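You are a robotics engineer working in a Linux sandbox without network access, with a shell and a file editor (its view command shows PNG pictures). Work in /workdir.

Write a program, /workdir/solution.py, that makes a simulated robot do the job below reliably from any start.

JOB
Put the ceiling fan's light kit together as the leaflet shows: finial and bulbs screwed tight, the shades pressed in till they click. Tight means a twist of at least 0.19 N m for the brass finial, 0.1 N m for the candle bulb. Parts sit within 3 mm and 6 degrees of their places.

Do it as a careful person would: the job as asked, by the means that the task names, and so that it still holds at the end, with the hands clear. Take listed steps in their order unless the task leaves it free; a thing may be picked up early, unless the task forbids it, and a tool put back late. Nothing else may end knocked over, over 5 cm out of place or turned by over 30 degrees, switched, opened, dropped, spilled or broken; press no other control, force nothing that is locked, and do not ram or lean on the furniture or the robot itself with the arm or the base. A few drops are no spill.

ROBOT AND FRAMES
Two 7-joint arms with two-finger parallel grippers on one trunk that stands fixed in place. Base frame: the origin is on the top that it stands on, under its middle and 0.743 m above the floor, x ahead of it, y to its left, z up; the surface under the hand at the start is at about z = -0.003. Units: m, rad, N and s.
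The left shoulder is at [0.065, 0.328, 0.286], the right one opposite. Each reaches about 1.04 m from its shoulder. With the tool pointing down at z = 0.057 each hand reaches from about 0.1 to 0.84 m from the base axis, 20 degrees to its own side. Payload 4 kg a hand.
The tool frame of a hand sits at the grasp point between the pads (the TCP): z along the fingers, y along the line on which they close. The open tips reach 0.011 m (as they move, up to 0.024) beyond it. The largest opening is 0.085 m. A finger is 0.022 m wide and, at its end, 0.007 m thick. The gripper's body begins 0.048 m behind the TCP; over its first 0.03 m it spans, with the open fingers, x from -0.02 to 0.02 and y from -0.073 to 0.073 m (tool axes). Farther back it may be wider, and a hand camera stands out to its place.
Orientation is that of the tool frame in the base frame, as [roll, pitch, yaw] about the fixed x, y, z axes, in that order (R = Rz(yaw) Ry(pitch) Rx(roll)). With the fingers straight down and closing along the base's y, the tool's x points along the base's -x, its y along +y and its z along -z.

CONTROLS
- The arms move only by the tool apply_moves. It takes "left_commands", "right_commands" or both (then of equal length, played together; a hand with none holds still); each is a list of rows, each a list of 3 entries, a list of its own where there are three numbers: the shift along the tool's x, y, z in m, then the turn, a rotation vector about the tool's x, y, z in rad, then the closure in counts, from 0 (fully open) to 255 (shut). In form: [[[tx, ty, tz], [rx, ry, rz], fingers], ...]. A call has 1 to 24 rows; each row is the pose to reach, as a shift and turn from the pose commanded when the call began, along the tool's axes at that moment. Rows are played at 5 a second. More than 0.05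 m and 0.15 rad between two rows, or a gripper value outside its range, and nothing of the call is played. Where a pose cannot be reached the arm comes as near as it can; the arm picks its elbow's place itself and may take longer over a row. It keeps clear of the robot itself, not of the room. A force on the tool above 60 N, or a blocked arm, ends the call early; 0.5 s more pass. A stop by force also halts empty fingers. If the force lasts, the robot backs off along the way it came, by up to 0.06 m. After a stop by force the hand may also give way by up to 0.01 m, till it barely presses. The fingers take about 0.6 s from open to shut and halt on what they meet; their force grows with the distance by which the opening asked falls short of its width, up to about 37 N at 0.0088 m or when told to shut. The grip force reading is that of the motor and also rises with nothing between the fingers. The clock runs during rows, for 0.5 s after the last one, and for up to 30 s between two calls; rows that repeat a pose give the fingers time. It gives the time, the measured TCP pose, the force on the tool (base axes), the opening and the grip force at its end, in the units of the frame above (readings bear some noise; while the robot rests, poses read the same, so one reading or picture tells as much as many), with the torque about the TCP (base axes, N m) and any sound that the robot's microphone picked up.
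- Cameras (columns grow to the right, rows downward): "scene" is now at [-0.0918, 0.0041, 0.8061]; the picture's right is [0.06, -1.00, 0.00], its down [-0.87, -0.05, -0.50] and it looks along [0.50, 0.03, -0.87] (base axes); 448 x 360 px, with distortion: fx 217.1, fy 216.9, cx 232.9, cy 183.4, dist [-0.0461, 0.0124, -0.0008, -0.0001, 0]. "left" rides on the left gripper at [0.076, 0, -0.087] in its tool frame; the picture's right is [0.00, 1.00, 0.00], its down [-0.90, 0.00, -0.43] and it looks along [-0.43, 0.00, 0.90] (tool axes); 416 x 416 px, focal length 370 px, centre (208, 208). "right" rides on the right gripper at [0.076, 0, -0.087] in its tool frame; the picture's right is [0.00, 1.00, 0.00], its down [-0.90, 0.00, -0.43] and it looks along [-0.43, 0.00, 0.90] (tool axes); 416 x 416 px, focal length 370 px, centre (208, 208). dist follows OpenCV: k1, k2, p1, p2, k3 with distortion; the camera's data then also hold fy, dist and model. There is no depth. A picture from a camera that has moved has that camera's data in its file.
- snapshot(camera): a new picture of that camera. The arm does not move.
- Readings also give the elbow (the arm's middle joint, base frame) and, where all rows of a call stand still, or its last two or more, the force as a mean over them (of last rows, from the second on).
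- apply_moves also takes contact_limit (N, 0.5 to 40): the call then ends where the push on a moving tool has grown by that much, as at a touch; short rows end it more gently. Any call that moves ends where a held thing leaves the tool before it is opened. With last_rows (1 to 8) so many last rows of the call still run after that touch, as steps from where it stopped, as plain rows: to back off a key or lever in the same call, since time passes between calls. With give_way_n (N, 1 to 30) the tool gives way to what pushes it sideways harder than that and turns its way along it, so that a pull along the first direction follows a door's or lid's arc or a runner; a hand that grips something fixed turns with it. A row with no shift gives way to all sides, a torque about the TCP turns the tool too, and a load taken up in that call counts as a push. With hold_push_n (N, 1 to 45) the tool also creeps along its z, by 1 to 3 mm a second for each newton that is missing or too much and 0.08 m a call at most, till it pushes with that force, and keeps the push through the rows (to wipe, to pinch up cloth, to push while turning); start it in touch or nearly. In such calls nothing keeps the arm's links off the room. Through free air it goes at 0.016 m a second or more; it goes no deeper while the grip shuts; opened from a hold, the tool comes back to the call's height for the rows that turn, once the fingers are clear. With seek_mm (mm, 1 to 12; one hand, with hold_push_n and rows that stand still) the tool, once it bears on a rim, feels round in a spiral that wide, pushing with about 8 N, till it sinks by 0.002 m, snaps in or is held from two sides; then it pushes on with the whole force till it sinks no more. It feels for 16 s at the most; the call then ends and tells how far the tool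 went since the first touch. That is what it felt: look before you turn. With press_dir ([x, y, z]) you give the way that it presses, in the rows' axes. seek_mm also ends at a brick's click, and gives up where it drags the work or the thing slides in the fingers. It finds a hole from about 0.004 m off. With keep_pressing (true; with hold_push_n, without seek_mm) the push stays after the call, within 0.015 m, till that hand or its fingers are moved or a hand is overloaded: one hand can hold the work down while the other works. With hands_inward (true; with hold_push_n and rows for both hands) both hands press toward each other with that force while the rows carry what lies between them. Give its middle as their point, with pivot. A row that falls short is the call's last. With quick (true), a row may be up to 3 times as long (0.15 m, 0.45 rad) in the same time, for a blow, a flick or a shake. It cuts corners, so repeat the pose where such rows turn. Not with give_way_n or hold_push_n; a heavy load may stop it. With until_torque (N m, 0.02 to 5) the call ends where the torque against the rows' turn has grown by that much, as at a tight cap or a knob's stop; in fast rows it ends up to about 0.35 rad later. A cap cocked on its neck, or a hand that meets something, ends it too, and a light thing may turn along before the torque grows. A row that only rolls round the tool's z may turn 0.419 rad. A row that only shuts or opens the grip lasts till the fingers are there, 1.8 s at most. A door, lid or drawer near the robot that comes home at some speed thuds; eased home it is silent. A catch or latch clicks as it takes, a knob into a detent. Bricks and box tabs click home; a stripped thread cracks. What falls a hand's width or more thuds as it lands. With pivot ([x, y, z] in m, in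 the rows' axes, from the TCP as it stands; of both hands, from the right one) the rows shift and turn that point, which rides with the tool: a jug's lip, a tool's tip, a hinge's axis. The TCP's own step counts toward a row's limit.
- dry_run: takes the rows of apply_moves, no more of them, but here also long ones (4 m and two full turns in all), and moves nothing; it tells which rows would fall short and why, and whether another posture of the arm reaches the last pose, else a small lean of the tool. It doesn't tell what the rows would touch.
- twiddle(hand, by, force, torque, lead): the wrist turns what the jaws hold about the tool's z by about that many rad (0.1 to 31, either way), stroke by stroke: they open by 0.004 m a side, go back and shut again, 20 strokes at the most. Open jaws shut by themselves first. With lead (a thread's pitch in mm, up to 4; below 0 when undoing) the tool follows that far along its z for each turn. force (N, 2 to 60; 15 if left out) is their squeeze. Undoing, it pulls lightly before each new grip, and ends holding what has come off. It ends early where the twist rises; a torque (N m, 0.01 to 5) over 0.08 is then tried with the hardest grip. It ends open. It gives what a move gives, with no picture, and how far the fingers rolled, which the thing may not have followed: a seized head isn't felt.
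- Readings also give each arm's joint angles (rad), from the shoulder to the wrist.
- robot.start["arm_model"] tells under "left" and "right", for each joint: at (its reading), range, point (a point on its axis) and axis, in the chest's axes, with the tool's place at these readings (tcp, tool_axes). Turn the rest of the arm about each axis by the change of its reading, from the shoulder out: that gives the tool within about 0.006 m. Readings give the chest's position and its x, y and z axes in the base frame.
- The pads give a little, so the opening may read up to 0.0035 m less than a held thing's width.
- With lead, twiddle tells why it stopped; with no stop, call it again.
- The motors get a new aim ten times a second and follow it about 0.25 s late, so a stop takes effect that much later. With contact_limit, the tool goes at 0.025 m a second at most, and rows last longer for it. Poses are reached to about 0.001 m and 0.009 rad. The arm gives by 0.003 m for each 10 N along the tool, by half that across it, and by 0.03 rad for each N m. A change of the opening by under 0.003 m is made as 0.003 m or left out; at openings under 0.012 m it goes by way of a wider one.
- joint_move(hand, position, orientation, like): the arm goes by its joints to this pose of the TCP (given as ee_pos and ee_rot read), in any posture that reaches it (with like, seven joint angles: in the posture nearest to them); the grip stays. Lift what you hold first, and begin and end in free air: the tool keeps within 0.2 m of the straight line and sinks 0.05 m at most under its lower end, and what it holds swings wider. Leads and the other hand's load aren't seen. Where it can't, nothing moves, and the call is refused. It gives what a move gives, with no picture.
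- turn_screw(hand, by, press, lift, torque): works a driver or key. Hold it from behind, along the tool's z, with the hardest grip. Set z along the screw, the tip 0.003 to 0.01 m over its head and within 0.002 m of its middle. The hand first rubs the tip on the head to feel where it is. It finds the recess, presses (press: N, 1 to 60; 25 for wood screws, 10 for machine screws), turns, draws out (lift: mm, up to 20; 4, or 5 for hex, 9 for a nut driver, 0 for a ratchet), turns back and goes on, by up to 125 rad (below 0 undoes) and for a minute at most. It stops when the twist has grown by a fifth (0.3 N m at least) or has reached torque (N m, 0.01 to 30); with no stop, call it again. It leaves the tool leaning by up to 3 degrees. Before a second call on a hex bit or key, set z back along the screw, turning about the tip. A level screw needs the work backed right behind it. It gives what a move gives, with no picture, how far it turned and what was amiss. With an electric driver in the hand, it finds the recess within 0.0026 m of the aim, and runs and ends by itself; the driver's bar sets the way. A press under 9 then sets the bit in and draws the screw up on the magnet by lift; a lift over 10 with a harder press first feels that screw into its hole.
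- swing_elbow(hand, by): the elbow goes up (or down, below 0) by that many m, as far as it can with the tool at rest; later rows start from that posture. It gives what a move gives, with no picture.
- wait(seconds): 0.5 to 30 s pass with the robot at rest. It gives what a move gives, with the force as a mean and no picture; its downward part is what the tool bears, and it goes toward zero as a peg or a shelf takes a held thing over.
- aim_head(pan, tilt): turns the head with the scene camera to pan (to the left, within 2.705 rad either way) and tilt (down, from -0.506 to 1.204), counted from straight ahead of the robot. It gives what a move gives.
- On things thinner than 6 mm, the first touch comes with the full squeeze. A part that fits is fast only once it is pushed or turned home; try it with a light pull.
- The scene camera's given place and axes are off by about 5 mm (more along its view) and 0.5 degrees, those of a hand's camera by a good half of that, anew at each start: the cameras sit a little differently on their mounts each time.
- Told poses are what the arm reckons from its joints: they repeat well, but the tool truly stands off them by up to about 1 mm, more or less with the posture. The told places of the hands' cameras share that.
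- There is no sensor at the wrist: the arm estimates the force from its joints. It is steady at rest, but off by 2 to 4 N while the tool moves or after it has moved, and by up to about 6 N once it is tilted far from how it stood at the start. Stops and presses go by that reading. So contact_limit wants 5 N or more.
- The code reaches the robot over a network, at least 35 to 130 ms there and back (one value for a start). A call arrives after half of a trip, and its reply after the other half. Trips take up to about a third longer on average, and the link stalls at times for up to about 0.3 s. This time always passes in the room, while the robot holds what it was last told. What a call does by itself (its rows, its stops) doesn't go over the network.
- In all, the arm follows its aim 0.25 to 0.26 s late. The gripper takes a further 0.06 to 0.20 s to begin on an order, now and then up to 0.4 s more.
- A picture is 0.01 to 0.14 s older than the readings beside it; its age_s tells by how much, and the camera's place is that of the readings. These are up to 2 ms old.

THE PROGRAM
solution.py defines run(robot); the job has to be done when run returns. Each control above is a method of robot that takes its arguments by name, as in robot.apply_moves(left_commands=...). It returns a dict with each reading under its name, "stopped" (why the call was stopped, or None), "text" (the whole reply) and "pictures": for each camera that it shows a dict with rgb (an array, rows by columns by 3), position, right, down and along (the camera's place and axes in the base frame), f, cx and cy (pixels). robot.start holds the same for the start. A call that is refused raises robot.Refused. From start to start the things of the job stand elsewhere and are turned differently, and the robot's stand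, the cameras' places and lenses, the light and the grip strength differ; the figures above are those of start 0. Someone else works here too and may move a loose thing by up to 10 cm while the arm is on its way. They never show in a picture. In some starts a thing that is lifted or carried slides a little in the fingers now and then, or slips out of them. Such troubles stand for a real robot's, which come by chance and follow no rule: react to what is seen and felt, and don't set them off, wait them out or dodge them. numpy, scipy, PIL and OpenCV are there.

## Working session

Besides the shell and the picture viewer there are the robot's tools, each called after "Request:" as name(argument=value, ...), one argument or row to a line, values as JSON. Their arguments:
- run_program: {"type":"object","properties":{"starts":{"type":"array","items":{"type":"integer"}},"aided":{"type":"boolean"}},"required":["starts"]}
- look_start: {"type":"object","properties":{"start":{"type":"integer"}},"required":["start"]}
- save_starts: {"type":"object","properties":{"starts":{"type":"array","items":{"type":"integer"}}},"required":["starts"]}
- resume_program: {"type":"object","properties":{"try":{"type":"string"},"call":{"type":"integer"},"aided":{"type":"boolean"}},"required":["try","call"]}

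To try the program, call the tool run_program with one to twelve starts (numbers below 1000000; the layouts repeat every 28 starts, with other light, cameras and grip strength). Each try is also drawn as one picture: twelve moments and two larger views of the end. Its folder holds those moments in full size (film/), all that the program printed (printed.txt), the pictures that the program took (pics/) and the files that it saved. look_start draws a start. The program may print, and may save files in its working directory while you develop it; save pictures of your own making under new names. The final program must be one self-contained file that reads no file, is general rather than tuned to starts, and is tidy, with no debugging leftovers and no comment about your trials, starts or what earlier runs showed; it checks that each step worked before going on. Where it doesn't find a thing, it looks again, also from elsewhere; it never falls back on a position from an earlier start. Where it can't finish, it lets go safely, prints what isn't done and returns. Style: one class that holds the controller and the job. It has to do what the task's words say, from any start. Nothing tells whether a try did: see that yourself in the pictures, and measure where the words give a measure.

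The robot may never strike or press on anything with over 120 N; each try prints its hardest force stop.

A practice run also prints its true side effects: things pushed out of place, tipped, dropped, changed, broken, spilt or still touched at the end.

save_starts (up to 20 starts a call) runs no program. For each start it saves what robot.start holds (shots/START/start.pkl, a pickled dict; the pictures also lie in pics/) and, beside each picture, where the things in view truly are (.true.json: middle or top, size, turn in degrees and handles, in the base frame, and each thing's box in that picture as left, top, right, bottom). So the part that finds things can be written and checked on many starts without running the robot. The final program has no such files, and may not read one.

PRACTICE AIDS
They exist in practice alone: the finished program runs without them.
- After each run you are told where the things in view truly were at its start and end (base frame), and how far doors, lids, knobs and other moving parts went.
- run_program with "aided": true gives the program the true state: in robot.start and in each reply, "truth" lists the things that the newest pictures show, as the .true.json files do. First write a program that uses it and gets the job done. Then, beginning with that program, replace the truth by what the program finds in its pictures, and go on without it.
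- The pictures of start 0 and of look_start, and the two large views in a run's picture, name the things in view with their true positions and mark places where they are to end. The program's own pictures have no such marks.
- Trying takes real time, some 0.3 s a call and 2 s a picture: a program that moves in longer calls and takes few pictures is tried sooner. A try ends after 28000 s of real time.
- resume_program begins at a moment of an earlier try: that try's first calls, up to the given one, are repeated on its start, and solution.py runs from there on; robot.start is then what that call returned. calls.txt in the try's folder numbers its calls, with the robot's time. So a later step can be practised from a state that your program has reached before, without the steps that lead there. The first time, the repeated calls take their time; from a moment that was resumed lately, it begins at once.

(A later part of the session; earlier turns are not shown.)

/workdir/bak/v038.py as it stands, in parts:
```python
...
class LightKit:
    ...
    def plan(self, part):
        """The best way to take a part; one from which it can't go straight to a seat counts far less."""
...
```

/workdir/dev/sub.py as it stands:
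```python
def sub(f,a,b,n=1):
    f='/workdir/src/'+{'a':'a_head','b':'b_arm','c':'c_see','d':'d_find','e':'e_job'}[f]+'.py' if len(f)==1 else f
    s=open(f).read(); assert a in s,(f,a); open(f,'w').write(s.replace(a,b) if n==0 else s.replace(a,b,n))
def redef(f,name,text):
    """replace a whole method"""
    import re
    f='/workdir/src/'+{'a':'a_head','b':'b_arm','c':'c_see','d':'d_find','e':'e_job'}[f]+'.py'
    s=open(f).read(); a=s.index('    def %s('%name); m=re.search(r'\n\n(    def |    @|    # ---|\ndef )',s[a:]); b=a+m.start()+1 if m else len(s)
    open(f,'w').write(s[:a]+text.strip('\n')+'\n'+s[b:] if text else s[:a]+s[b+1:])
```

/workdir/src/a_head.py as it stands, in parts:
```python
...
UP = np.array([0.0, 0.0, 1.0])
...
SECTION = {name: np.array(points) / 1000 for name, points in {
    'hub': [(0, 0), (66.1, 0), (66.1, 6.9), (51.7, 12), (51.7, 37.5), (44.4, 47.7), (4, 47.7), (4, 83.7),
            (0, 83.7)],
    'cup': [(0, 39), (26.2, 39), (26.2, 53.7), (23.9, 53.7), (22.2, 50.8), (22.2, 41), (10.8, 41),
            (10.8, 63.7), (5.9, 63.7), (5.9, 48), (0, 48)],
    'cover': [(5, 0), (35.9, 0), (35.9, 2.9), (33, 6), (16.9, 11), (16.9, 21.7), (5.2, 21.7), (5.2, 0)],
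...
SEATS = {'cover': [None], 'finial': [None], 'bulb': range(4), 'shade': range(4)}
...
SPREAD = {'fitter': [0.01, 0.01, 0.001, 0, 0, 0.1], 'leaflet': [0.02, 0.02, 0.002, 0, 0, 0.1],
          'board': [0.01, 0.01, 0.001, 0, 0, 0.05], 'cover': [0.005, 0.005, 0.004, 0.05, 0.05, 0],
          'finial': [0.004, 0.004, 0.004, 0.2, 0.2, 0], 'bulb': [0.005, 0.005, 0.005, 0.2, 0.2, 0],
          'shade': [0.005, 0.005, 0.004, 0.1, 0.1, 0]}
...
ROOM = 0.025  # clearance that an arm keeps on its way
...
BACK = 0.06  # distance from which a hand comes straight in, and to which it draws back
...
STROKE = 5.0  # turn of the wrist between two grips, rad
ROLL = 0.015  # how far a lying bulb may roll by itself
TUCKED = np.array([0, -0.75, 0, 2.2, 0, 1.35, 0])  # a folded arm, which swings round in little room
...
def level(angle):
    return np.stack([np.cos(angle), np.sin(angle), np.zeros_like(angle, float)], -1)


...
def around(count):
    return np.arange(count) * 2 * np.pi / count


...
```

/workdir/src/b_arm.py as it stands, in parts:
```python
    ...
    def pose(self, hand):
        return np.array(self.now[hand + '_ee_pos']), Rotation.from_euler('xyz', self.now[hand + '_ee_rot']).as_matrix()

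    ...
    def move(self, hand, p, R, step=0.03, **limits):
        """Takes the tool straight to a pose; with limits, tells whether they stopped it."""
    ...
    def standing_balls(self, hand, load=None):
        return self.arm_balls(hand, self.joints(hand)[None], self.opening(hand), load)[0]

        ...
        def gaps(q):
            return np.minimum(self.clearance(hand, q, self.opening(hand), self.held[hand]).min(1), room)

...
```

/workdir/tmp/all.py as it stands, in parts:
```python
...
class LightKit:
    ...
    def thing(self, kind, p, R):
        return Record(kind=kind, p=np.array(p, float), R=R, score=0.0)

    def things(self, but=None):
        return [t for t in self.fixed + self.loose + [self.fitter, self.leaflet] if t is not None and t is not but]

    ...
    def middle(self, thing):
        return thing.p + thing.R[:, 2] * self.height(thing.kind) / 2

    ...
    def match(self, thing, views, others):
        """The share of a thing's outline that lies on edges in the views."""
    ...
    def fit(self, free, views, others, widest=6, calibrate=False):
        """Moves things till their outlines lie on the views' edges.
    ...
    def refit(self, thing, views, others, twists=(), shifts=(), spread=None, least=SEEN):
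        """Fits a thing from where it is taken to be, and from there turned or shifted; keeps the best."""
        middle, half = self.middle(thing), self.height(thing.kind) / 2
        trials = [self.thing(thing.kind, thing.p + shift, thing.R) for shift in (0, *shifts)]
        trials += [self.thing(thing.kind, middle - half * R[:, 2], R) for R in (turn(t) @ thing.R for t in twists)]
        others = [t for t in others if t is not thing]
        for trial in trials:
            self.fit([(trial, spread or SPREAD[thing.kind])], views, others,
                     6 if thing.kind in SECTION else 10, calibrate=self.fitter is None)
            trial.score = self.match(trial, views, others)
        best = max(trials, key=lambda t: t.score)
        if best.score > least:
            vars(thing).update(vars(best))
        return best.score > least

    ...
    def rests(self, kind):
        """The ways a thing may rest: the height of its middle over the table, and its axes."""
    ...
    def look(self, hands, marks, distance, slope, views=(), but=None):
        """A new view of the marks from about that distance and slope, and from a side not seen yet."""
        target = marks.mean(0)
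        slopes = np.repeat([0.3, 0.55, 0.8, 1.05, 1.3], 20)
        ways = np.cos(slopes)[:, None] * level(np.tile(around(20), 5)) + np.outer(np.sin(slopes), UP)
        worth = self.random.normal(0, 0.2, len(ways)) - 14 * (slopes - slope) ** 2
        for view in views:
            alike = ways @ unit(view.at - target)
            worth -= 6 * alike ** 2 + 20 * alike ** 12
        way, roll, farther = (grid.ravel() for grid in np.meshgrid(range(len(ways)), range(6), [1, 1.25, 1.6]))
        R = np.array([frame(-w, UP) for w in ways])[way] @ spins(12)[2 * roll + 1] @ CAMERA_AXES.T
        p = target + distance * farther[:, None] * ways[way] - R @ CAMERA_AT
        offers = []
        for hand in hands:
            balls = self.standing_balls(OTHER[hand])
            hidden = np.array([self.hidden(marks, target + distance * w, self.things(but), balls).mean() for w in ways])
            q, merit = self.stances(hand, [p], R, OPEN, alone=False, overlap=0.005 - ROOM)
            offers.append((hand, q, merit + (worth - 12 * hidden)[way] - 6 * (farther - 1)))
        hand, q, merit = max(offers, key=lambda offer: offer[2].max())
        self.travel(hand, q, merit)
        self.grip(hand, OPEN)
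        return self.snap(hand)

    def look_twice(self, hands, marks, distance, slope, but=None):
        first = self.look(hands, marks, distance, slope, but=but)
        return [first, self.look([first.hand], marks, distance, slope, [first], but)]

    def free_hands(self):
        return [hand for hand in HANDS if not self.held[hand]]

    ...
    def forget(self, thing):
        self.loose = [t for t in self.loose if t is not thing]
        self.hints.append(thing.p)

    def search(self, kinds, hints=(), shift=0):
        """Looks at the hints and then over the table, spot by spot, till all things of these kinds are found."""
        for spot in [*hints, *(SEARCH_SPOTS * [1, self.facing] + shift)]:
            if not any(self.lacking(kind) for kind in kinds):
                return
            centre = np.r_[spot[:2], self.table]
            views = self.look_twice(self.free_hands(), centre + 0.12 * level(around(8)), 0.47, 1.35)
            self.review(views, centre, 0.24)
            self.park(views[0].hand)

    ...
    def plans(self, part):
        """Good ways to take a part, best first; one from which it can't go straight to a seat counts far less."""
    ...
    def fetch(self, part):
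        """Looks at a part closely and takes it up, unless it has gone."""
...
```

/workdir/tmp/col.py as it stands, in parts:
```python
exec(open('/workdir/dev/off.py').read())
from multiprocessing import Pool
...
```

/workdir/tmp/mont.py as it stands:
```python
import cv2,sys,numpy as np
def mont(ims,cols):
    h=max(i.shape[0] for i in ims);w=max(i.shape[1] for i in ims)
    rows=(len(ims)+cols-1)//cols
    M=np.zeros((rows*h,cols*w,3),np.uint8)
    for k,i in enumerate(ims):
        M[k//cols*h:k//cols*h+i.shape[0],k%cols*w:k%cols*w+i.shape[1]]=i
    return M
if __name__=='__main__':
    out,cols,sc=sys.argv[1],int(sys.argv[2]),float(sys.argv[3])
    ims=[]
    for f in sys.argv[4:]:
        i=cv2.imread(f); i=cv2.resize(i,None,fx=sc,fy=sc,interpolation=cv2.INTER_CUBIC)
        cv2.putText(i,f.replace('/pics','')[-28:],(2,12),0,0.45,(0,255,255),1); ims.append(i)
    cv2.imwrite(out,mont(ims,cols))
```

```bash
cd /workdir && cat src/e_job.py
```

```text
    # ------------------------------------------------------------------ fetching a part

    def span(self, grip, slack=0.011):
        """The opening with which the fingers pass a part."""
        return min(grip.width * self.scale + slack, OPEN)

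    def grasps(self, part, grip):
        """Ways to take a part where it lies: TCPs, tool axes, their worth, and how each holds it."""
        lean, side, spin = (grid.ravel() for grid in np.meshgrid(np.radians(grip.leans), [0, np.pi], around(48)))
        spun = part.R @ turn(np.outer(spin, UP))
        R = spun @ turn([0, grip.flare, 0]) @ turn(np.outer(lean, [1, 0, 0])) @ turn(np.outer(side, UP)) @ DOWN_AXES
        sound = (R[:, 2, 2] < -0.3) & (np.abs(R[:, 2, 1]) < (1 if grip.out else 0.5))
        lean, side, spun, R = lean[sound], side[sound], spun[sound], R[sound]
        across, depth = np.tile(PAD_SPOTS.T, len(grip.ups))
        up = np.repeat(grip.ups, len(PAD_SPOTS))
        touch = np.array([grip.out + 0 * up, 0 * up, up]) * self.scale
        spots = np.array([across, 0 * up, tip_reach(grip.width * self.scale) - depth])
        p = part.p + np.swapaxes(spun @ touch - R @ spots, 1, 2)
        local = hand_balls(self.span(grip, grip.slack))
        points = p[:, :, None] + np.einsum('nij,bj->nbi', R, local[:, :3])[:, None]
        balls = np.concatenate([points, np.broadcast_to(local[:, 3:], points.shape[:-1] + (1,))], -1)
        r, h = SECTION[part.kind].T * self.scale
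        lowest = np.min(part.p[2] + h * part.R[2, 2] - r * np.hypot(*part.R[:2, 2]))
        ground = np.clip(lowest, self.table + 0.001, self.table + 0.006)
        gap = np.min([self.gaps(balls, self.things(part)) - 0.0015, self.gaps(balls, [part]) + 0.002,
                      balls[..., 2] - balls[..., 3] - ground], axis=(0, 3))
        worth = 1000 * (np.minimum(depth, 0.009 - 0.7 * np.abs(across)) + 0.15 * depth - 0.3 * np.abs(up - up[0])
                        + 4 * np.minimum(gap, 0) + 1.6 * np.minimum(gap, 0.003) + 0.15 * np.minimum(gap, 0.01))
        best = np.arange(len(R)), worth.argmax(1)
        worth = worth[best] - 2 * np.minimum(lean, np.pi / 2) ** 2 - 4 * R[:, 2, 2]
        for place, way in self.foiled:
            worth -= 10 * np.exp(-20 * np.sum((R[..., 2] - way) ** 2, 1)) * (np.linalg.norm(part.p - place) < 0.03)
        return p[best], R, worth, list(zip(lean, side))

    def seatings(self, hand, held):
        """Rates the ways to lower a held part into a free seat: postures, merits, seats and tool axes."""
        rise = RISE[held.kind]
        seats = [index for index in SEATS[held.kind] if (held.kind, index) not in self.mounted for _ in range(24)]
        R = np.tile(spins(24) @ held.R.T, (len(seats) // 24, 1, 1))
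        feet = np.array([self.seat(index) for index in seats])
        stops = [feet + height * self.scale * UP - R @ held.p for height in (CARRY, rise.top + 0.015, rise.dropped)]
        stops.append(stops[-1] - 0.05 * R[..., 2])
        q, merit = self.stances(hand, stops, R, self.span(held.grip), overlap=0.004)
        remote = np.linalg.norm(feet - self.arms['right' if self.facing > 0 else 'left'].base, axis=1)
        return q, merit + 10 * (remote - remote.max()), seats, R

    def plans(self, part):
        """Good ways to take a part, best first; one from which it can't go straight to a seat counts far less."""
        plans = []
        for grip in GRIPS[part.kind]:
            p, R, worth, holds = self.grasps(part, grip)
            for hand in HANDS if holds else []:
                stops = [p - BACK * R[..., 2], p, p + BACK * UP]
                q, merit = self.stances(hand, stops, R, self.span(grip, grip.slack), overlap=0.006)
                for i in {holds[i]: i for i in np.argsort(merit + worth)}.values():
                    plans.append(Record(worth=merit[i] + worth[i] + self.random.normal(0, 0.1 + self.tries / 4),
                                        part=part, hand=hand, q=q[i], held=self.as_held(part, p[i], R[i], grip)))
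        good = []
        for plan in sorted(plans, key=lambda each: -each.worth):
            if plan.worth > max([each.worth - 2 for each in good] + [-100]):
                onward = self.seatings(plan.hand, plan.held)[1].max()
                plan.worth, plan.direct = plan.worth + max(onward, -14), np.isfinite(onward)
                good.append(plan)
        return sorted(good, key=lambda each: -each.worth)

    def choose(self, kind):
        """The part of that kind which is easiest to get."""
        if all(t.kind != kind for t in self.loose):
            self.search([kind], self.hints[:-3:-1], self.random.normal(0, 0.02, 2))
        parts = [part for part in self.loose if part.kind == kind]
        if not parts:
            self.vain_searches, self.phantoms = min(self.vain_searches + 1, 3), []
            raise RuntimeError(f'no {kind} is to be seen')
        plans = [plan for part in parts for plan in self.plans(part)] if len(parts) > 1 else []
        return max(plans, key=lambda each: each.worth).part if plans else parts[0]

    def fetch(self, part):
        """Looks at a part closely and takes it up, unless it has gone."""
        hands = [plan.hand for plan in self.plans(part)[:1]] or HANDS
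        self.park(OTHER[hands[0]])
        views = self.look_twice(hands, self.marks(part), 0.18 + self.height(part.kind) / 2, 0.9, part)
        self.review(views, part.p, 0.12)
        if all(t is not part for t in self.loose) or not self.confirm(part, views, tilts(part.R[:, 2])):
            return
        plans = self.plans(part)
        if not plans:
            self.make_room(part)
            return
        hand, grip = plans[0].hand, plans[0].held.grip
        plans = [plan for plan in plans if plan.hand == hand and plan.held.grip is grip]
        self.park(OTHER[hand])
        self.grip(hand, self.span(grip, grip.slack))
        held = plans[self.travel(hand, np.array([plan.q for plan in plans]), [plan.worth for plan in plans])].held
        view = self.snap(hand)
        there = self.refit(part, views + [view], self.things()) and self.match(part, [view], self.things()) > FAINT
        self.forget(part)
        if not there:
            return
        R = part.R @ held.R.T
        p = part.p - R @ held.p
        self.reach_round(hand, part, p, R)
        self.grip(hand, 0)
        self.held[hand] = self.as_held(part, *self.pose(hand), grip)
        self.check_grip(hand)
        self.vain_searches = 0
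        self.move(hand, self.pose(hand)[0] + BACK * UP, R, step=0.012)

    def make_room(self, part):
        """Takes up the nearest neighbour of a part that no hand can get at."""
        def distance(other):
            return np.linalg.norm(self.middle(other) - self.middle(part))
        near = [t for t in self.loose if t is not part and t.kind in SEATS and distance(t) < 0.12 and self.plans(t)]
        if not near:
            self.forget(part)
            raise RuntimeError(f'no hand can get at the {part.kind}')
        self.fetch(min(near, key=distance))

    def reach_round(self, hand, part, p, R):
        """Slides the open fingers round a part; where one meets a neighbour, tries a little to the side."""
        asides = np.outer([-0.002, 0.002], R[:, 1])
        pads = hand_balls(self.opening(hand))[:PADS]
        room = [self.gaps(np.column_stack([p + aside + pads[:, :3] @ R.T, pads[:, 3]]), self.things()).min()
                for aside in asides]
        for aside in [0, *asides[np.argsort(room)[::-1]]]:
            self.move(hand, p + aside - 0.045 * R[:, 2], R)
            self.move(hand, p + aside, R, step=0.005, contact_limit=TOUCH)
            if (p - self.pose(hand)[0]) @ R[:, 2] < 0.0035:
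                return
        self.foiled.append((part.p, R[:, 2]))
        raise RuntimeError(f'the fingers did not get round the {part.kind}')

    def secure_bulb(self):
        """Bulbs may roll a little once the board is touched: one that might roll off it is taken up first."""
        risks = []
        for board, bulb in itertools.permutations(self.loose, 2):
            if (board.kind, bulb.kind) == ('board', 'bulb') and abs(bulb.R[2, 2]) < 0.5:
                belly = bulb.p + bulb.R[:, 2] * GRIPS['bulb'][0].ups[0] * self.scale
                for way in np.outer([1, -1], unit(np.cross(bulb.R[:, 2], UP))):
                    steps = np.arange(-0.003, ROLL, 0.001)
                    track = (belly + np.outer(steps, way) - board.p) @ board.R / self.scale
                    off = (np.abs(track) > FACE['board'][2])[:, :2].any(1)
                    if off[-1] and not off[0]:
                        risks.append((steps[off.argmax()] + ROLL / 2 * way @ unit(self.fitter.p - board.p), bulb))
        if risks:
            self.fetch(min(risks, key=lambda risk: risk[0])[1])
        self.settled = not risks or any(self.held.values())

    def put_down(self, hand):
        """Lays what a hand holds on a clear spot, if it can so that a better grip is to be had."""
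        held = self.held[hand]
        held.R = frame(held.R[:, 2], np.array([0.0, 1, 0]))
        self.park(OTHER[hand])
        spots = self.fitter.p + 0.03 * np.array([(x, self.facing * y, 0) for x in range(-11, 11) for y in range(-8, 6)])
        spots = spots[np.abs(np.linalg.norm(spots - self.arms[hand].base, axis=1) - 0.55) < 0.22]
        room = self.gaps(np.column_stack([spots + 0.02 * UP, np.full(len(spots), 0.08)]), self.things())
        room -= 0.03 / (1 + self.tries) * np.linalg.norm(spots - self.pose(hand)[0], axis=1)
        spots = spots[np.argsort(-room + self.random.normal(0, 0.004, len(room)))[:6]]
        lays = [self.thing(held.kind, spot + rise * UP - R[:, 2] * self.height(held.kind) / 2, R)
                for spot in spots for rise, turns in self.rests(held.kind)[held.kind == 'bulb':2] for R in turns[::2]]
        R = np.vstack([lay.R @ spins(12) @ held.R.T for lay in lays])
        p = np.repeat([lay.p for lay in lays], 12, 0) - R @ held.p
        q, merit = self.stances(hand, [p + 0.06 * UP, p], R, self.span(held.grip))
        merit -= 10 * np.abs(R[:, 2, 1])
        for i in np.argsort(-merit.reshape(-1, 12).max(1))[:16]:
            if any(plan.direct for plan in self.plans(lays[i])[:1]):
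                merit[12 * i:12 * i + 12] += 20
                break
        i = self.travel(hand, q, merit)
        self.move(hand, p[i] + 0.02 * UP, R[i])
        self.move(hand, p[i] - 0.015 * UP, R[i], step=0.003, contact_limit=TOUCH)
        self.loose.append(self.load(hand))
        self.let_go(hand, self.span(held.grip))

    def let_go(self, hand, width):
        """Opens a hand and draws it back; from a pinched wall it goes along that wall."""
        held, self.held[hand] = self.held[hand], None
        way = unit(held.R[:, 2] * [1, 0, 1]) if held and held.grip.out else -UP
        self.grip(hand, width)
        p, R = self.pose(hand)
        self.move(hand, p + BACK * R @ way, R, step=0.015)

    # ------------------------------------------------------------------ setting a part in

    def check_fitter(self, views, others=()):
        """Brings the place of the fitter, which stands loose, up to date; gives the views trued on it."""
        fitter = self.thing('fitter', np.r_[self.fitter.p[:2], self.table], self.fitter.R)
        others = self.things(self.fitter) + list(others)
        views = self.fit([(fitter, SPREAD['fitter'])], views, others, 10)
        fitter.score = self.match(fitter, views, others)
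        if fitter.score < FAINT or np.linalg.norm(fitter.p - self.fitter.p) > 0.01:
            raise RuntimeError('the fitter is not where it was')
        self.fitter = fitter
        return views

    def measure_load(self, hand, views):
        """Finds anew how a part sits in the fingers, where it may have slid or swung, and the fitter under it."""
        part, R = self.load(hand), self.pose(hand)[1]
        part.R = frame(part.R[:, 2], R[:, 1])
        spread = [0.0015, 0.004, 0.004, 0.1, 0.05 if part.kind in ('bulb', 'shade') else 0.01, 0]
        views = self.check_fitter(views, [part])
        for swings, slide in (([0.25, -0.25], 0.005), ([0.5, -0.5, 0.8, -0.8], 0.011), ([0.15, -0.15], 0.004)):
            if part.score < SURE:
                self.refit(part, views, self.things(), np.outer(swings, R[:, 1]),
                           slide * level(around(7)) @ R[:, [0, 2, 1]].T, spread, FAINT)
        if part.score < SEEN:
            raise RuntimeError(f'the {part.kind} is not to be made out in the hand')
        self.fit([(part, np.divide(spread, 3)), (self.fitter, SPREAD['fitter'])], views, self.things(), 3)
        self.held[hand] = self.as_held(part, *self.pose(hand), self.held[hand].grip)
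        return part

    def carry(self, hand, point, **limits):
        """Takes the lower end of the held part straight to a point, with the part upright."""
        R = righting(self.load(hand).R[:, 2]) @ self.pose(hand)[1]
        return self.move(hand, point - R @ self.held[hand].p, R, **limits)

    def has_dropped(self, part, index):
        """Whether a part has gone past the seat's rim."""
        rise = RISE[part.kind]
        off = part.p - self.seat(index, (rise.rim + rise.dropped) / 2)
        return off[2] < 0 and np.hypot(*off[:2]) < 0.004

    def set_in(self, hand):
        """Lowers the held part into a seat while the other hand watches, and lets go once it is in."""
        kind, grip, watcher = self.held[hand].kind, self.held[hand].grip, OTHER[hand]
        rise = RISE[kind]
        q, merit, seats, _ = self.seatings(hand, self.held[hand])
        if not np.isfinite(merit.max()):
            return self.put_down(hand)
        index, self.clicked = seats[self.travel(hand, q, merit)], False
        balls, down = self.standing_balls(hand, self.held[hand]), (rise.dropped - CARRY) * self.scale * UP
        shifts = [*np.linspace(0, down, 4), down - BACK * self.pose(hand)[1][:, 2]]
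        self.claimed[hand] = np.vstack([balls + np.r_[shift, 0.01] for shift in shifts])
        self.check_fitter([self.look([watcher], self.marks(self.fitter), 0.38, 0.7, but=self.fitter)])
        for attempt in range(3):
            self.carry(hand, self.seat(index, rise.top + 0.016))
            views = self.look_twice([watcher], self.marks(self.load(hand))[:10], 0.17 + self.height(kind) / 2, 0.5)
            self.measure_load(hand, views + [self.snap(hand)])
            for shift in [0 * UP, *0.0014 * attempt * level(around(6) + attempt)][:7 if attempt else 1]:
                self.carry(hand, self.seat(index, rise.top + 0.008) + shift)
                self.carry(hand, self.seat(index, rise.top + 0.004) + shift)
                if kind == 'shade':
                    self.carry(hand, self.seat(index, rise.rim + 0.008) + shift, step=0.005, contact_limit=TOUCH)
                self.carry(hand, self.seat(index, rise.dropped - 0.002) + shift, step=0.003, contact_limit=TOUCH)
                if self.has_dropped(self.load(hand), index) and self.seen_dropped(self.load(hand), index, watcher):
                    self.let_go(hand, self.span(grip))
                    self.mounted[kind, index] = rise.dropped
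                    if not self.seen_dropped(self.seated(kind, index), index, watcher):
                        raise RuntimeError(f'the {kind} did not stay in its seat')
                    self.claimed[hand] = NO_BALLS
                    return None
                self.carry(hand, np.r_[self.load(hand).p[:2], self.seat(index, rise.top + 0.008)[2]], step=0.01)
        raise RuntimeError(f'the {kind} does not go in')

    def gauge(self, part, index, views):
        """Fits the fitter and a part that stands in one of its seats; tells whether the part is there."""
        known = dict(self.mounted)
        self.mounted.pop((part.kind, index), None)
        try:
            views = self.check_fitter(views, [part])
            trials = [self.thing(part.kind, self.seat(index, height), part.R)
                      for height in sorted(set(vars(RISE[part.kind]).values()))]
            for trial in trials:
                self.fit([(trial, [0.001, 0.001, 0.003, 0.03, 0.03, 0])], views, self.things(), 4)
                trial.score = self.match(trial, views, self.things())
        finally:
            self.mounted = known
        vars(part).update(vars(max(trials, key=lambda t: t.score - 12 * min(abs(t.p[2] - part.p[2]), 0.006))))
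        return part.score > FAINT

    def seen_dropped(self, part, index, watcher):
        return self.gauge(part, index, [self.snap(watcher)]) and self.has_dropped(part, index)

    # ------------------------------------------------------------------ making a part fast

    def overhead(self, hand, p, width, rolls):
        """For each angle of the last joint, the posture over p with the tool straight down, and a merit."""
        q, merit = self.stances(hand, [p + BACK * UP, p], spins(8) @ DOWN_AXES, width, overlap=0.01)
        merit[np.abs(q[:, 4]) > 1] = -np.inf
        q = np.tile(q[merit.argmax()], (len(rolls), 1))
        q[:, 6] = np.array(rolls) * self.arms[hand].axes[6, 2]
        return q, merit.max()

    def holds(self, hand, index):
        """Rates the ways to hold the fitter by a cup but the given one: postures, merits, cups and grips."""
        cups, bearing, lean, side = (grid.ravel() for grid in np.meshgrid(
            [k for k in range(4) if k != index], np.linspace(-1.4, 1.4, 11), np.radians([30, 45, 60, 72]), [0, np.pi]))
        R = (self.fitter.R @ turn(np.outer((cups + 1) * np.pi / 2 + bearing, UP)) @ turn(np.outer(lean, [1, 0, 0]))
             @ turn(np.outer(side, UP)) @ DOWN_AXES)
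        p = np.array([self.seat(k, 0.047) for k in cups]) - 0.01 * R[..., 2]
        width = 2 * self.radius('cup') + 0.012
        q, merit = self.stances(hand, [p - BACK * R[..., 2], p], R, width, overlap=-0.003)
        able = np.flatnonzero(np.isfinite(merit))
        for i, balls in zip(able, self.arm_balls(hand, q[able], width) if len(able) else []):
            gap = apart(np.vstack([balls, balls + np.r_[BACK * R[i, :, 2], 0]]), self.claimed[OTHER[hand]]).min()
            merit[i] += 100 * min(gap - 0.05, 0) if gap > 0.015 else -np.inf
        return Record(q=q, merit=merit - np.abs(bearing), p=(p - self.fitter.p) @ self.fitter.R,
                      R=self.fitter.R.T @ R, width=width)

    def hold_fitter(self, index, p, width):
        """Has one hand hold the fitter so that the other can turn freely at p; tells which that is."""
        offers = []
        for hand in HANDS:
            q, merit = self.overhead(hand, p, width, np.linspace(-STROKE / 2, STROKE / 2, 13))
            balls = self.arm_balls(hand, q, width)[:, PADS:].reshape(-1, 4)
            self.claimed[hand] = np.vstack([balls, balls - np.r_[BACK * UP, 0]])
            holds = self.holds(OTHER[hand], index)
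            offers.append((merit + holds.merit.max(), hand, q[0], holds))
        merit, hand, q, holds = max(offers, key=lambda offer: offer[0])
        helper = OTHER[hand]
        self.claimed = {hand: NO_BALLS, helper: NO_BALLS}
        if not np.isfinite(merit):
            raise RuntimeError('there is no room for both hands at the fitter')
        self.park(hand)
        self.grip(helper, holds.width)
        i = self.travel(helper, holds.q, holds.merit)
        self.check_fitter([self.snap(helper)])
        cup, R = self.fitter.p + self.fitter.R @ holds.p[i], self.fitter.R @ holds.R[i]
        self.move(helper, cup - 0.03 * R[:, 2], R)
        self.move(helper, cup, R, step=0.005, contact_limit=TOUCH)
        self.grip(helper, 0)
        if abs(self.opening(helper) - 2 * self.radius('cup')) > 0.005:
            raise RuntimeError('the fitter is not between the fingers')
        self.grip(hand, width)
        self.travel(hand, q[None])
        return hand

    def roll(self, hand, axes, angle, sink=0.0, step=0.41, first=1, **limits):
        """Rolls the tool about its z to that angle from the given axes, after some still rows, and sinks it."""
        twist = angle - rotation_vector(axes.T @ self.pose(hand)[1])[2]
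        count = int(np.ceil(abs(twist) / step + 1e-6))
        shares = np.r_[np.zeros(first), np.arange(1, count + 1) / count][:24, None]
        stopped = self.play(hand, shares * sink * UP, shares * twist * UP, **limits)
        if not stopped and shares[-1, 0] < 1:
            return self.roll(hand, axes, angle, (1 - shares[-1, 0]) * sink, step, **limits)
        return stopped

    def screw(self, kind, index):
        """Turns a part down its thread, stroke by stroke, till it is tight."""
        rise, grip = RISE[kind], GRIPS[kind][0]
        width, above = self.span(grip, 0.0135), grip.ups[0] + (tip_reach(grip.width) - 0.009) / self.scale
        hand = self.hold_fitter(index, self.seat(index, rise.dropped + above), width)
        self.check_fitter([self.snap(hand)])
        R = frame(-UP, self.pose(hand)[1][:, 0])
        axes, height, lead = R @ turn(STROKE / 2 * UP), self.mounted[kind, index], THREAD[kind] * STROKE / (2 * np.pi)
        self.move(hand, self.seat(index, height + above + 0.03), R)
        if self.move(hand, self.seat(index, height + above), R, step=0.005, contact_limit=TOUCH):
            raise RuntimeError(f'the fingers did not get round the {kind}')
        stops = 0
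        for _ in range(int((rise.dropped - rise.home) / lead) + 7):
            sink = min(lead, height - rise.home)
            self.closure[hand] = 255
            stopped = self.roll(hand, axes, STROKE / 2, sink, first=3, until_torque=TIGHT,
                                step=0.3 if height - rise.home > 1.7 * lead else 0.14)
            stops = stops + 1 if stopped else 0
            if stops == 2:
                break
            height -= sink
            self.grip(hand, width)
            self.roll(hand, axes, -STROKE / 2)
        self.let_go(hand, width)
        self.let_go(OTHER[hand], 2 * self.radius('cup') + 0.012)
        self.park(hand)
        self.mounted[kind, index] = height
        part = self.seated(kind, index)
        views = self.look_twice([OTHER[hand]], self.marks(part), 0.22, 0.4)
        if not self.gauge(part, index, views) or part.p[2] > self.seat(index, rise.home + 0.003)[2] or stops < 2:
            raise RuntimeError(f'the {kind} is not tight')

    def press(self, kind, index):
        """Reaches into a shade, either side of its bulb, and bears on the rim with the knuckles till it clicks."""
        width = 2 * (SHADE_MOUTH * self.scale - KNUCKLE[0])
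        rim = RISE[kind].dropped + (self.height(kind) + tip_reach(width)) / self.scale
        outward = unit(self.seat(index) - self.fitter.p)
        axes = spins(24) @ DOWN_AXES
        stops = [self.seat(index, rim) + height * UP for height in (BACK, -KNUCKLE[1] / 2)]
        offers = [(hand, *self.stances(hand, stops, axes, width, overlap=0.005)) for hand in HANDS]
        hand, q, merit = max(offers, key=lambda offer: offer[2].max())
        self.park(OTHER[hand])
        R = axes[self.travel(hand, q, merit + 3 * axes[..., 0] @ outward)]
        self.grip(hand, width)
        self.check_fitter([self.snap(hand)])
        p = self.seat(index, rim)
        self.move(hand, p + 0.02 * UP, R)
        idle, pushed = self.now[hand + '_ft_force'][2], np.zeros(3)
        self.move(hand, p - KNUCKLE[1] * UP, R, step=0.005, contact_limit=2 * TOUCH)
        while not self.clicked and self.now[hand + '_ft_force'][2] - idle < HARDEST and pushed[2] < 0.045:
            step = np.r_[(p - self.pose(hand)[0])[:2], -0.003] @ R
            self.play(hand, [step / 2, step], np.zeros((2, 3)))
            pushed += step
        self.play(hand, np.linspace(0, -pushed, 5), np.zeros((5, 3)))
        self.move(hand, p + BACK * UP, R, step=0.012)
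        if not self.clicked:
            raise RuntimeError('the shade did not click')

    # ------------------------------------------------------------------ the job

    def withdraw(self):
        """Takes both hands clear of the work; a carried part stays in its hand."""
        self.claimed = {hand: NO_BALLS for hand in HANDS}
        for hand in HANDS:
            p, R = self.pose(hand)
            if self.held[hand]:
                self.move(hand, p + max(self.table + CARRY - self.load(hand).p[2], 0) * UP, R, step=0.015)
            elif self.gaps(self.standing_balls(hand)[:PADS], self.things()).min() < 0.015 or p[2] < 0.12:
                self.let_go(hand, min(self.opening(hand) + 0.01 * (self.closure[hand] == 255), OPEN))
        upper = max(HANDS, key=lambda each: self.pose(each)[0][2])
        with contextlib.suppress(RuntimeError):  # where its way is barred, the other arm goes first
            self.park(upper)
        self.park(OTHER[upper])
        self.park(upper)

    def next_step(self):
        """Does what the leaflet asks for next."""
        kind = self.undone()[0]
        waiting = [index for index in SEATS[kind] if (kind, index) in self.mounted.keys() - self.done]
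        if not self.settled and self.tries < 3 and not self.mounted:
            self.secure_bulb()
        elif waiting:
            if kind in THREAD:
                self.screw(kind, waiting[0])
            elif kind == 'shade' and not self.clicked:
                self.press(kind, waiting[0])
            self.mounted[kind, waiting[0]] = RISE[kind].home
            self.done.add((kind, waiting[0]))
        elif not any(self.held.values()):
            self.fetch(self.choose(kind))
        for hand in HANDS:
            if self.held[hand] and self.held[hand].kind == kind:
                self.set_in(hand)
            elif self.held[hand]:
                self.put_down(hand)

    def undone(self):
        return [kind for kind in SEATS for index in SEATS[kind] if (kind, index) not in self.done]

    def take_stock(self):
        """After a setback, sees where the fitter is and whether the part last set in is still there."""
        self.withdraw()
        views = self.look_twice(self.free_hands(), self.marks(self.fitter), 0.45, 1.2, self.fitter)
        if not self.refit(self.fitter, views, self.fixed):
            self.fitter = self.find_one('fitter', views, self.fitter.p, 0.12)
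        self.park(views[0].hand)
        for kind, index in self.mounted.keys() - self.done:
            part = self.seated(kind, index)
            views = self.look_twice(self.free_hands(), self.marks(part), 0.24, 0.6)
            self.park(views[0].hand)
            if not self.gauge(part, index, views) or not self.has_dropped(part, index):
                del self.mounted[kind, index]
                self.hints.append(part.p)

    def assemble(self):
        """Works through the leaflet, takes stock after each setback, and ends with the hands empty and clear."""
        ready, upset = False, False
        while self.undone() and self.tries < 16:
            left = len(self.undone())
            try:
                if not ready:
                    self.get_ready()
                elif upset:
                    self.take_stock()
                ready, upset = True, False
                self.next_step()
            except (RuntimeError, self.robot.Refused) as setback:
                print(f'Setback: {setback}.')
                upset = True
            self.tries = self.tries + 1 if len(self.undone()) == left else 0
        try:
            self.withdraw()
            for hand in HANDS:
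                if self.held[hand]:
                    self.put_down(hand)
                    self.park(hand)
        except (RuntimeError, self.robot.Refused) as setback:
            print(f'The hands could not be taken clear: {setback}.')
        print('Not done: ' + ', '.join(self.undone()) + '.' if self.undone() else 'The light kit is put together.')


def run(robot):
    LightKit(robot).assemble()
```

```bash
cd /workdir && cat dev/sub.py && cat dev/off.py && cat dev/build.sh && cat tmp/t.sh && ls runs | tail -20
```

```text
def sub(f,a,b,n=1):
    f='/workdir/src/'+{'a':'a_head','b':'b_arm','c':'c_see','d':'d_find','e':'e_job'}[f]+'.py' if len(f)==1 else f
    s=open(f).read(); assert a in s,(f,a); open(f,'w').write(s.replace(a,b) if n==0 else s.replace(a,b,n))
def redef(f,name,text):
    """replace a whole method"""
    import re
    f='/workdir/src/'+{'a':'a_head','b':'b_arm','c':'c_see','d':'d_find','e':'e_job'}[f]+'.py'
    s=open(f).read(); a=s.index('    def %s('%name); m=re.search(r'\n\n(    def |    @|    # ---|\ndef )',s[a:]); b=a+m.start()+1 if m else len(s)
    open(f,'w').write(s[:a]+text.strip('\n')+'\n'+s[b:] if text else s[:a]+s[b+1:])
"""offline helpers"""
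import pickle,json,glob,time,sys,os
os.environ['OMP_NUM_THREADS']='1'; os.environ['OPENBLAS_NUM_THREADS']='1'
sys.path.insert(0,'/workdir/tmp')
from mont import mont
_src=''.join(open(f).read() for f in sorted(glob.glob('/workdir/src/*.py'))); open('/workdir/tmp/all.py','w').write(_src)
exec(compile(_src,'/workdir/tmp/all.py','exec'))
cv2.setNumThreads(1)
np.set_printoptions(precision=4,suppress=True,linewidth=170)
STARTS=[0,1,2,4,5,6,7,8,9,10,12,13]
def truth(st): return json.load(open(f'/workdir/shots/{st}/pics/000_scene.true.json'))['things']
def bare():
    k=LightKit.__new__(LightKit); k.scale=1.0; k.mounted={}; k.mount={c:np.zeros(6) for c in ('left','right','scene')}; k.table=0.0; k.loose=[]; k.fitter=None; k.leaflet=None
    return k
def dev(k,v):
    if 'tool' in v:
        b=hand_balls(v.get('width',0.085)); b[:,:3]=b[:,:3]@v['tool'][1].T+v['tool'][0]
    else: b=np.zeros((0,4))
    w=k.develop(v['cam'],v,b); w.tag=v['tag']; w.raw=v['rgb']; w.truth=v.get('truth'); return w
def load(st,run='008'):
    k=bare(); T=truth(st); k.scale=T[0]['size'][0]/0.185; k.table=T[0]['foot_top_z'][0]
    k.fitter=k.thing('fitter',np.r_[T[0]['centre'][:2],k.table],turn(UP*np.radians(T[0]['yaw']+45)))
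    return k,[dev(k,v) for v in pickle.load(open(f'/workdir/runs/{run}_start{st}/views.pkl','rb'))],T
def draw(k,view,things,z=2,crop=None,size=None,label=''):
    im=cv2.resize(view.raw[...,::-1],None,fx=z,fy=z,interpolation=cv2.INTER_CUBIC)
    for t in things:
        _,px,_=k.contour(t,view,things,3)
        for u in (px+0.5)*z-0.5: cv2.circle(im,(int(round(u[0])),int(round(u[1]))),1 if z>=2 else 0,{'bulb':(0,0,255),'holder':(0,255,0)}.get(t.kind,(255,0,0)),-1)
    if crop is not None:
        c=(k.project(view,crop[0])+0.5)*z; r=int(crop[1]*view.f/np.linalg.norm(view.at-crop[0])*z)
        im=cv2.getRectSubPix(im,(2*r,2*r),(float(c[0]),float(c[1])))
    if size: im=cv2.resize(im,(size,size),interpolation=cv2.INTER_AREA)
    cv2.putText(im,label,(2,14),0,0.5,(255,255,0),2)
    return im
FLAT=[0.01,0.01,0.01,0,0,0.1]
def stream(f):
    out=[]; f=open(f,'rb')
    while True:
        try: out.append(pickle.load(f))
        except Exception: return out
def rundir(r,st=None): return glob.glob(f'/workdir/runs/{int(r):03d}_start{"*" if st is None else st}')[0]
def revive(rec):
    import copy
    k=LightKit.__new__(LightKit); k.phantoms=[]; k.vain_searches=0; k.foiled=[]; vars(k).update(copy.deepcopy(rec['state'][0])); k.now=rec['state'][1]; return k
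def view(rec):
    k=revive(rec); k.robot=Record(snapshot=lambda camera:{'pictures':{camera:rec['pic']}}); v=k.snap(rec['hand']); v.raw=rec['pic']['rgb']; v.truth=rec['truth']; v.n=rec['n']; return v
def head(f,n):
    out=[]; f=open(f,'rb')
    for i in range(n):
        try: out.append(pickle.load(f))
        except Exception: break
    return out
def pick(f,ns):
    f=open(f,'rb'); out={}
    for i in range(max(ns)+1):
        r=pickle.load(f)
        if i in ns: out[i]=r
    return out
#!/bin/bash
# usage: build.sh [final | STOP_AFTER MAX_SETBACKS [RESUME]]
cd /workdir; cat src/*.py > solution.py
if [ "$1" != final ]; then printf '\n\nSTOP_AFTER, MAX_SETBACKS, RESUME = %s, %s, "%s"\n' ${1:-99} ${2:-99} "${3:+/workdir/$3}" >> solution.py; cat dev/hooks.py >> solution.py; fi
python3 -m py_compile solution.py && wc -l solution.py
#!/bin/bash
# t.sh RUN START FROM_T TO_T [grep -v pattern] : compact trace between two robot times
f=$(printf '/workdir/runs/%03d_start%s/trace.txt' $1 $2)
awk -v a=$3 -v b=$4 '$1>=a && $1<=b' $f | grep -v "${5:-#[0-9]* joint}" | sed 's/stopped in row/row/; s/; the commanded.*one *//; s/; the commanded.*//; s/  */ /g' | cut -c1-${W:-190}
049_start21
049_start22
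049_start23
049_start24
049_start25
049_start26
049_start42
049_start43
050_start26
052_start110
052_start138
052_start151
052_start166
052_start26
052_start45
052_start48
052_start54
052_start55
052_start68
052_start82
```

```bash
cd /workdir && cat > tmp/ed1.py <<'EOF'
import sys; sys.path.insert(0,'/workdir/dev')
from sub import *
sub('d','''            self.fit([(trial, spread or SPREAD[thing.kind])], views, others,
                     6 if thing.kind in SECTION else 10, calibrate=self.fitter is None)
            trial.score = self.match(trial, views, others)
''','''            trued = self.fit([(trial, spread or SPREAD[thing.kind])], views, others,
                             6 if thing.kind in SECTION else 10, calibrate=self.fitter is None)
            trial.score = self.match(trial, trued, others)
''')
sub('d','''        offers = []
        for hand in hands:
''','''        straddles = self.gaps(np.column_stack([p, np.full(len(p), 0.035)]), self.things()) < 0
        offers = []
        for hand in hands:
''')
sub('d','''overlap=0.005 - ROOM)
''','''overlap=0.005 - ROOM)
            merit[straddles] = -np.inf
''')
sub('d','''            views = self.look_twice(self.free_hands(), centre + 0.12 * level(around(8)), 0.47, 1.35)
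''','''            distance = max(0.47 - 0.02 * self.tries, 0.37)
            views = self.look_twice(self.free_hands(), centre + 0.12 * level(around(8)), distance, 1.35)
''')
sub('e','''        remote = np.linalg.norm(feet''','''        if abs(held.R[1, 2]) > 0.9:  # held by its ends, with a finger under it
            merit[:] = -np.inf
        remote = np.linalg.norm(feet''')
sub('e','''        if not plans:
            self.make_room(part)
            return
''','''        if all(plan.worth < CRAMPED for plan in plans) and self.make_room(part):
            return
        if not plans:
            self.forget(part)
            raise RuntimeError(f'no hand can get at the {part.kind}')
''')
sub('e','''        self.move(hand, self.pose(hand)[0] + BACK * UP, R, step=0.012)

    def make_room''','''        self.lift(hand)

    def make_room''')
redef('e','make_room','''
    def make_room(self, part):
        """Fetches the nearest neighbour that is easy to get, if a part has one; tells whether it has."""
        def distance(other):
            return np.linalg.norm(self.middle(other) - self.middle(part))
        for other in sorted(self.loose, key=distance):
            if other.kind in SEATS and 0 < distance(other) < 0.12:
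                if any(plan.worth > CRAMPED / 2 for plan in self.plans(other)):
                    self.fetch(other)
                    return True
        return False

    def lift(self, hand):
        """Takes a gripped part up; one that reaches under the fitter is first drawn out sideways."""
        def cost(out):
            slide = balls + np.linspace(0, np.r_[out, 0], 6)[:, None]
            rise = slide[-1] + np.linspace(0, np.r_[BACK * UP, 0], 12)[:, None]
            rubs = -np.minimum(self.gaps(slide, self.things()).min(1), 0).mean()
            return (self.gaps(rise, [self.fitter]).min() < 0) + np.linalg.norm(out) * (1 + 500 * rubs)

        (p, R), ease = self.pose(hand), 0.005 * UP
        balls = self.standing_balls(hand, self.held[hand]) + np.r_[ease, 0]
        best = min(np.vstack([far * level(around(12)) for far in (0, 0.015, 0.03, 0.05)]), key=cost)
        if best.any():
            self.move(hand, p + best + ease, R, step=0.005)
        self.move(hand, p + best + BACK * UP, R, step=0.012)
''')
sub('a','''ROLL = 0.015''','''CRAMPED = -25  # worth under which a way to take a part leaves the fingers too little room
ROLL = 0.015''')
sub('e','''self.rests(held.kind)[held.kind == 'bulb':2]''','''self.rests(held.kind)[held.kind == 'bulb':3]''')
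sub('e','self.tries < 16','self.tries < 24')
EOF
python3 tmp/ed1.py && dev/build.sh 99 14 && cat dev/hooks.py && ls runs/052_start166 runs/052_start26
```

```text
1515 solution.py


# ---------------------------------------------------------------- DEV HOOKS
import pickle, time, copy, traceback
np.set_printoptions(precision=4, suppress=True, linewidth=200)
_T = open('trace.txt', 'w'); _Q = open('joints.txt', 'w'); _V = open('views.pkl', 'wb'); _D = [0]; _N = [0]; _TR = [None]; _C0 = time.process_time()
def _log(k, *a):
    print('%6.1f %5.0f ' % (k.now['t'], time.process_time() - _C0) + ' ' * _D[0] + ' '.join(str(x) for x in a), file=_T, flush=True)
def _fmt(k, x):
    if isinstance(x, Record):
        if hasattr(x, 'kind'):
            m = k.middle(x); e = ''
            c = [np.array(t['centre']) - m for t in (_TR[0] or []) if t['name'].endswith(x.kind)]
            if c: e = ' err' + str(np.round(min(c, key=np.linalg.norm) * 1e3, 1))
            return '<%s %s %s %.2f%s>' % (x.kind, m, np.round(x.R[:, 2 if x.kind in SECTION else 0], 2), x.score, e)
        if hasattr(x, 'rgb'): return 'v%d' % x.n
        if hasattr(x, 'direct'):
            if not hasattr(x, 'hand'): return 'noplan'
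            R = x.part.R @ x.held.R.T
            return 'plan(%.1f %s direct=%s z=%s lean=%.0f)' % (x.worth, x.hand, x.direct, np.round(R[:, 2], 2), np.degrees(np.arccos(np.clip(-x.held.R[2, 2], -1, 1))))
        return 'rec'
    if isinstance(x, (list, tuple)): return '[' + ' '.join(_fmt(k, y) for y in x) + ']' if len(x) < 5 else '[..]'
    if isinstance(x, np.ndarray): return str(x) if x.size <= 7 else '.'
    if isinstance(x, float): return '%.4f' % x
    return str(x)[:90]
def _wrap(name, post=None, pre=False):
    f = getattr(LightKit, name)
    def g(k, *a, **kw):
        if pre: _log(k, '>' + name, *[_fmt(k, x) for x in a]); _D[0] += 1
        try: r = f(k, *a, **kw)
        except Exception as e:
            _log(k, '!' + name, repr(e)[:300]); raise
        finally: _D[0] -= pre
        if post: post(k, r, *a, **kw)
        elif not pre or r is not None: _log(k, name, *[_fmt(k, x) for x in a], '->', _fmt(k, r))
        return r
    setattr(LightKit, name, g)
def _state(k): return {n: v for n, v in vars(k).items() if n not in ('robot', 'now')}, {n: v for n, v in k.now.items() if n != 'pictures'}
class _Spy:
    def __init__(s, r): s.r = r; s.n = 0
    def __getattr__(s, n):
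        f = getattr(s.r, n)
        if n in ('start', 'Refused'): return f
        def g(**kw):
            s.last = f(**kw); s.n += 1; return s.last
        return g
def _snap(k, v, hand):
    v.n = _N[0]; _N[0] += 1; r = k.robot.last; _TR[0] = r.get('truth')
    pickle.dump(dict(n=v.n, hand=hand, pic=r['pictures'][hand], balls=v.balls, truth=r.get('truth'), state=_state(k)), _V); _V.flush()
    _log(k, 'snap', hand, 'v%d' % v.n, np.round(v.at, 3), np.round(v.axes[:, 2], 2))
def _call(k, r, control, **kw):
    h = kw.get('hand') or ('left' if 'left_commands' in kw else 'right'); n = k.now
    e = ' dq %.2f' % np.abs(k.joints(h) - kw['like']).max() + ' q' + str(np.round(k.joints(h), 2)) if 'like' in kw else ' F%s M%s w%s rows%d' % (n[h + '_ft_force'], n[h + '_moment'][2], n[h + '_gripper_width'], len(kw.get(h + '_commands', [])))
    if control == 'apply_moves': print(k.robot.n, h[0], k.joints(h), n[h + '_elbow'], np.round(k.pose(h)[1][:, 2], 3), [l for l in n['text'].splitlines() if not l.startswith(('left_', 'right_', 'chest', 'head', 't:'))], file=_Q, flush=True)
    _log(k, '#%d' % k.robot.n, control[:5], h[0], n[h + '_ee_pos'], e, (r or '')[:110], n.get('heard') or '')
def _move(k, r, hand, p, R, **kw):
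    e = k.pose(hand)[0] - p
    if np.linalg.norm(e) > 0.0008: _log(k, '   off', np.round(e * 1e3, 1))
_wrap('snap', _snap); _wrap('call', _call); _wrap('move', _move)
_find = LightKit.find; _refit = LightKit.refit
_wrap('refit', lambda k, r, t, views, *a, **kw: _log(k, 'refit', _fmt(k, t), _fmt(k, views), r))
_refit2 = LightKit.refit
def _quiet(k, *a):
    LightKit.refit = _refit
    try: return _find(k, *a)
    finally: LightKit.refit = _refit2
LightKit.find = _quiet
_wrap('find', lambda k, r, kind, *a: [_log(k, 'found', _fmt(k, t)) for t in r[:6]] or _log(k, 'found no', kind))
_wrap('plans', lambda k, r, part: _log(k, 'plans', _fmt(k, part), len(r), _fmt(k, r[:1])))
_wrap('check_fitter', lambda k, r, views, *a: _log(k, 'fitter', _fmt(k, k.fitter), _fmt(k, views), *[np.round((b.at - a.at) * 1e3, 1) for a, b in zip(views, r)]))
for _n in ('gauge', 'has_dropped', 'measure_load'): _wrap(_n)
for _n in ('fetch', 'set_in', 'screw', 'press', 'put_down', 'take_stock', 'get_ready', 'search', 'hold_fitter', 'withdraw', 'let_go', 'secure_bulb'): _wrap(_n, pre=True)
_step = LightKit.next_step
def _next(k):
    pickle.dump(_state(k)[0], open('state%d.pkl' % k.robot.n, 'wb')); _log(k, 'STEP at call', k.robot.n, 'scale %.3f table %.4f' % (k.scale, k.table))
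    if len(k.done) >= STOP_AFTER: raise SystemExit
    return _step(k)
LightKit.next_step = _next
_stock = LightKit.take_stock; _S = [0]
def _st(k):
    _S[0] += 1
    if _S[0] > MAX_SETBACKS: raise SystemExit
    return _stock(k)
LightKit.take_stock = _st
def run(robot):
    robot = _Spy(robot)
    if RESUME:
        k = LightKit.__new__(LightKit); k.phantoms = []; k.vain_searches = 0; vars(k).update(pickle.load(open(RESUME, 'rb'))); k.robot, k.now = robot, robot.start
        robot.n = int(RESUME.split('state')[-1][:-4])
        if 'left_ee_pos' not in k.now: k.now = robot.wait(seconds=0.5)
        LightKit.get_ready = lambda k: None
    else: k = LightKit(robot)
    try: k.assemble()
    except SystemExit: print('stopped early')
    except Exception: print(traceback.format_exc()[-120:]); _log(k, traceback.format_exc())
    print('t', k.now['t'], 'cpu %.0f' % (time.process_time() - _C0), 'calls', robot.n, 'pics', _N[0], 'undone', k.undone(), 'MB', __import__('resource').getrusage(0).ru_maxrss // 1024)
runs/052_start166:
calls.txt
film
film.png
joints.txt
pics
printed.txt
solution.py
state105.pkl
state139.pkl
state173.pkl
state201.pkl
state232.pkl
state261.pkl
state289.pkl
state317.pkl
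state346.pkl
state376.pkl
state394.pkl
state40.pkl
state427.pkl
state460.pkl
state488.pkl
state504.pkl
state60.pkl
state94.pkl
trace.txt
views.pkl

runs/052_start26:
calls.txt
film
film.png
joints.txt
pics
printed.txt
solution.py
state130.pkl
state157.pkl
state186.pkl
state218.pkl
state225.pkl
state231.pkl
state237.pkl
state244.pkl
state250.pkl
state257.pkl
state264.pkl
state270.pkl
state277.pkl
state284.pkl
state40.pkl
state59.pkl
state99.pkl
trace.txt
views.pkl
```

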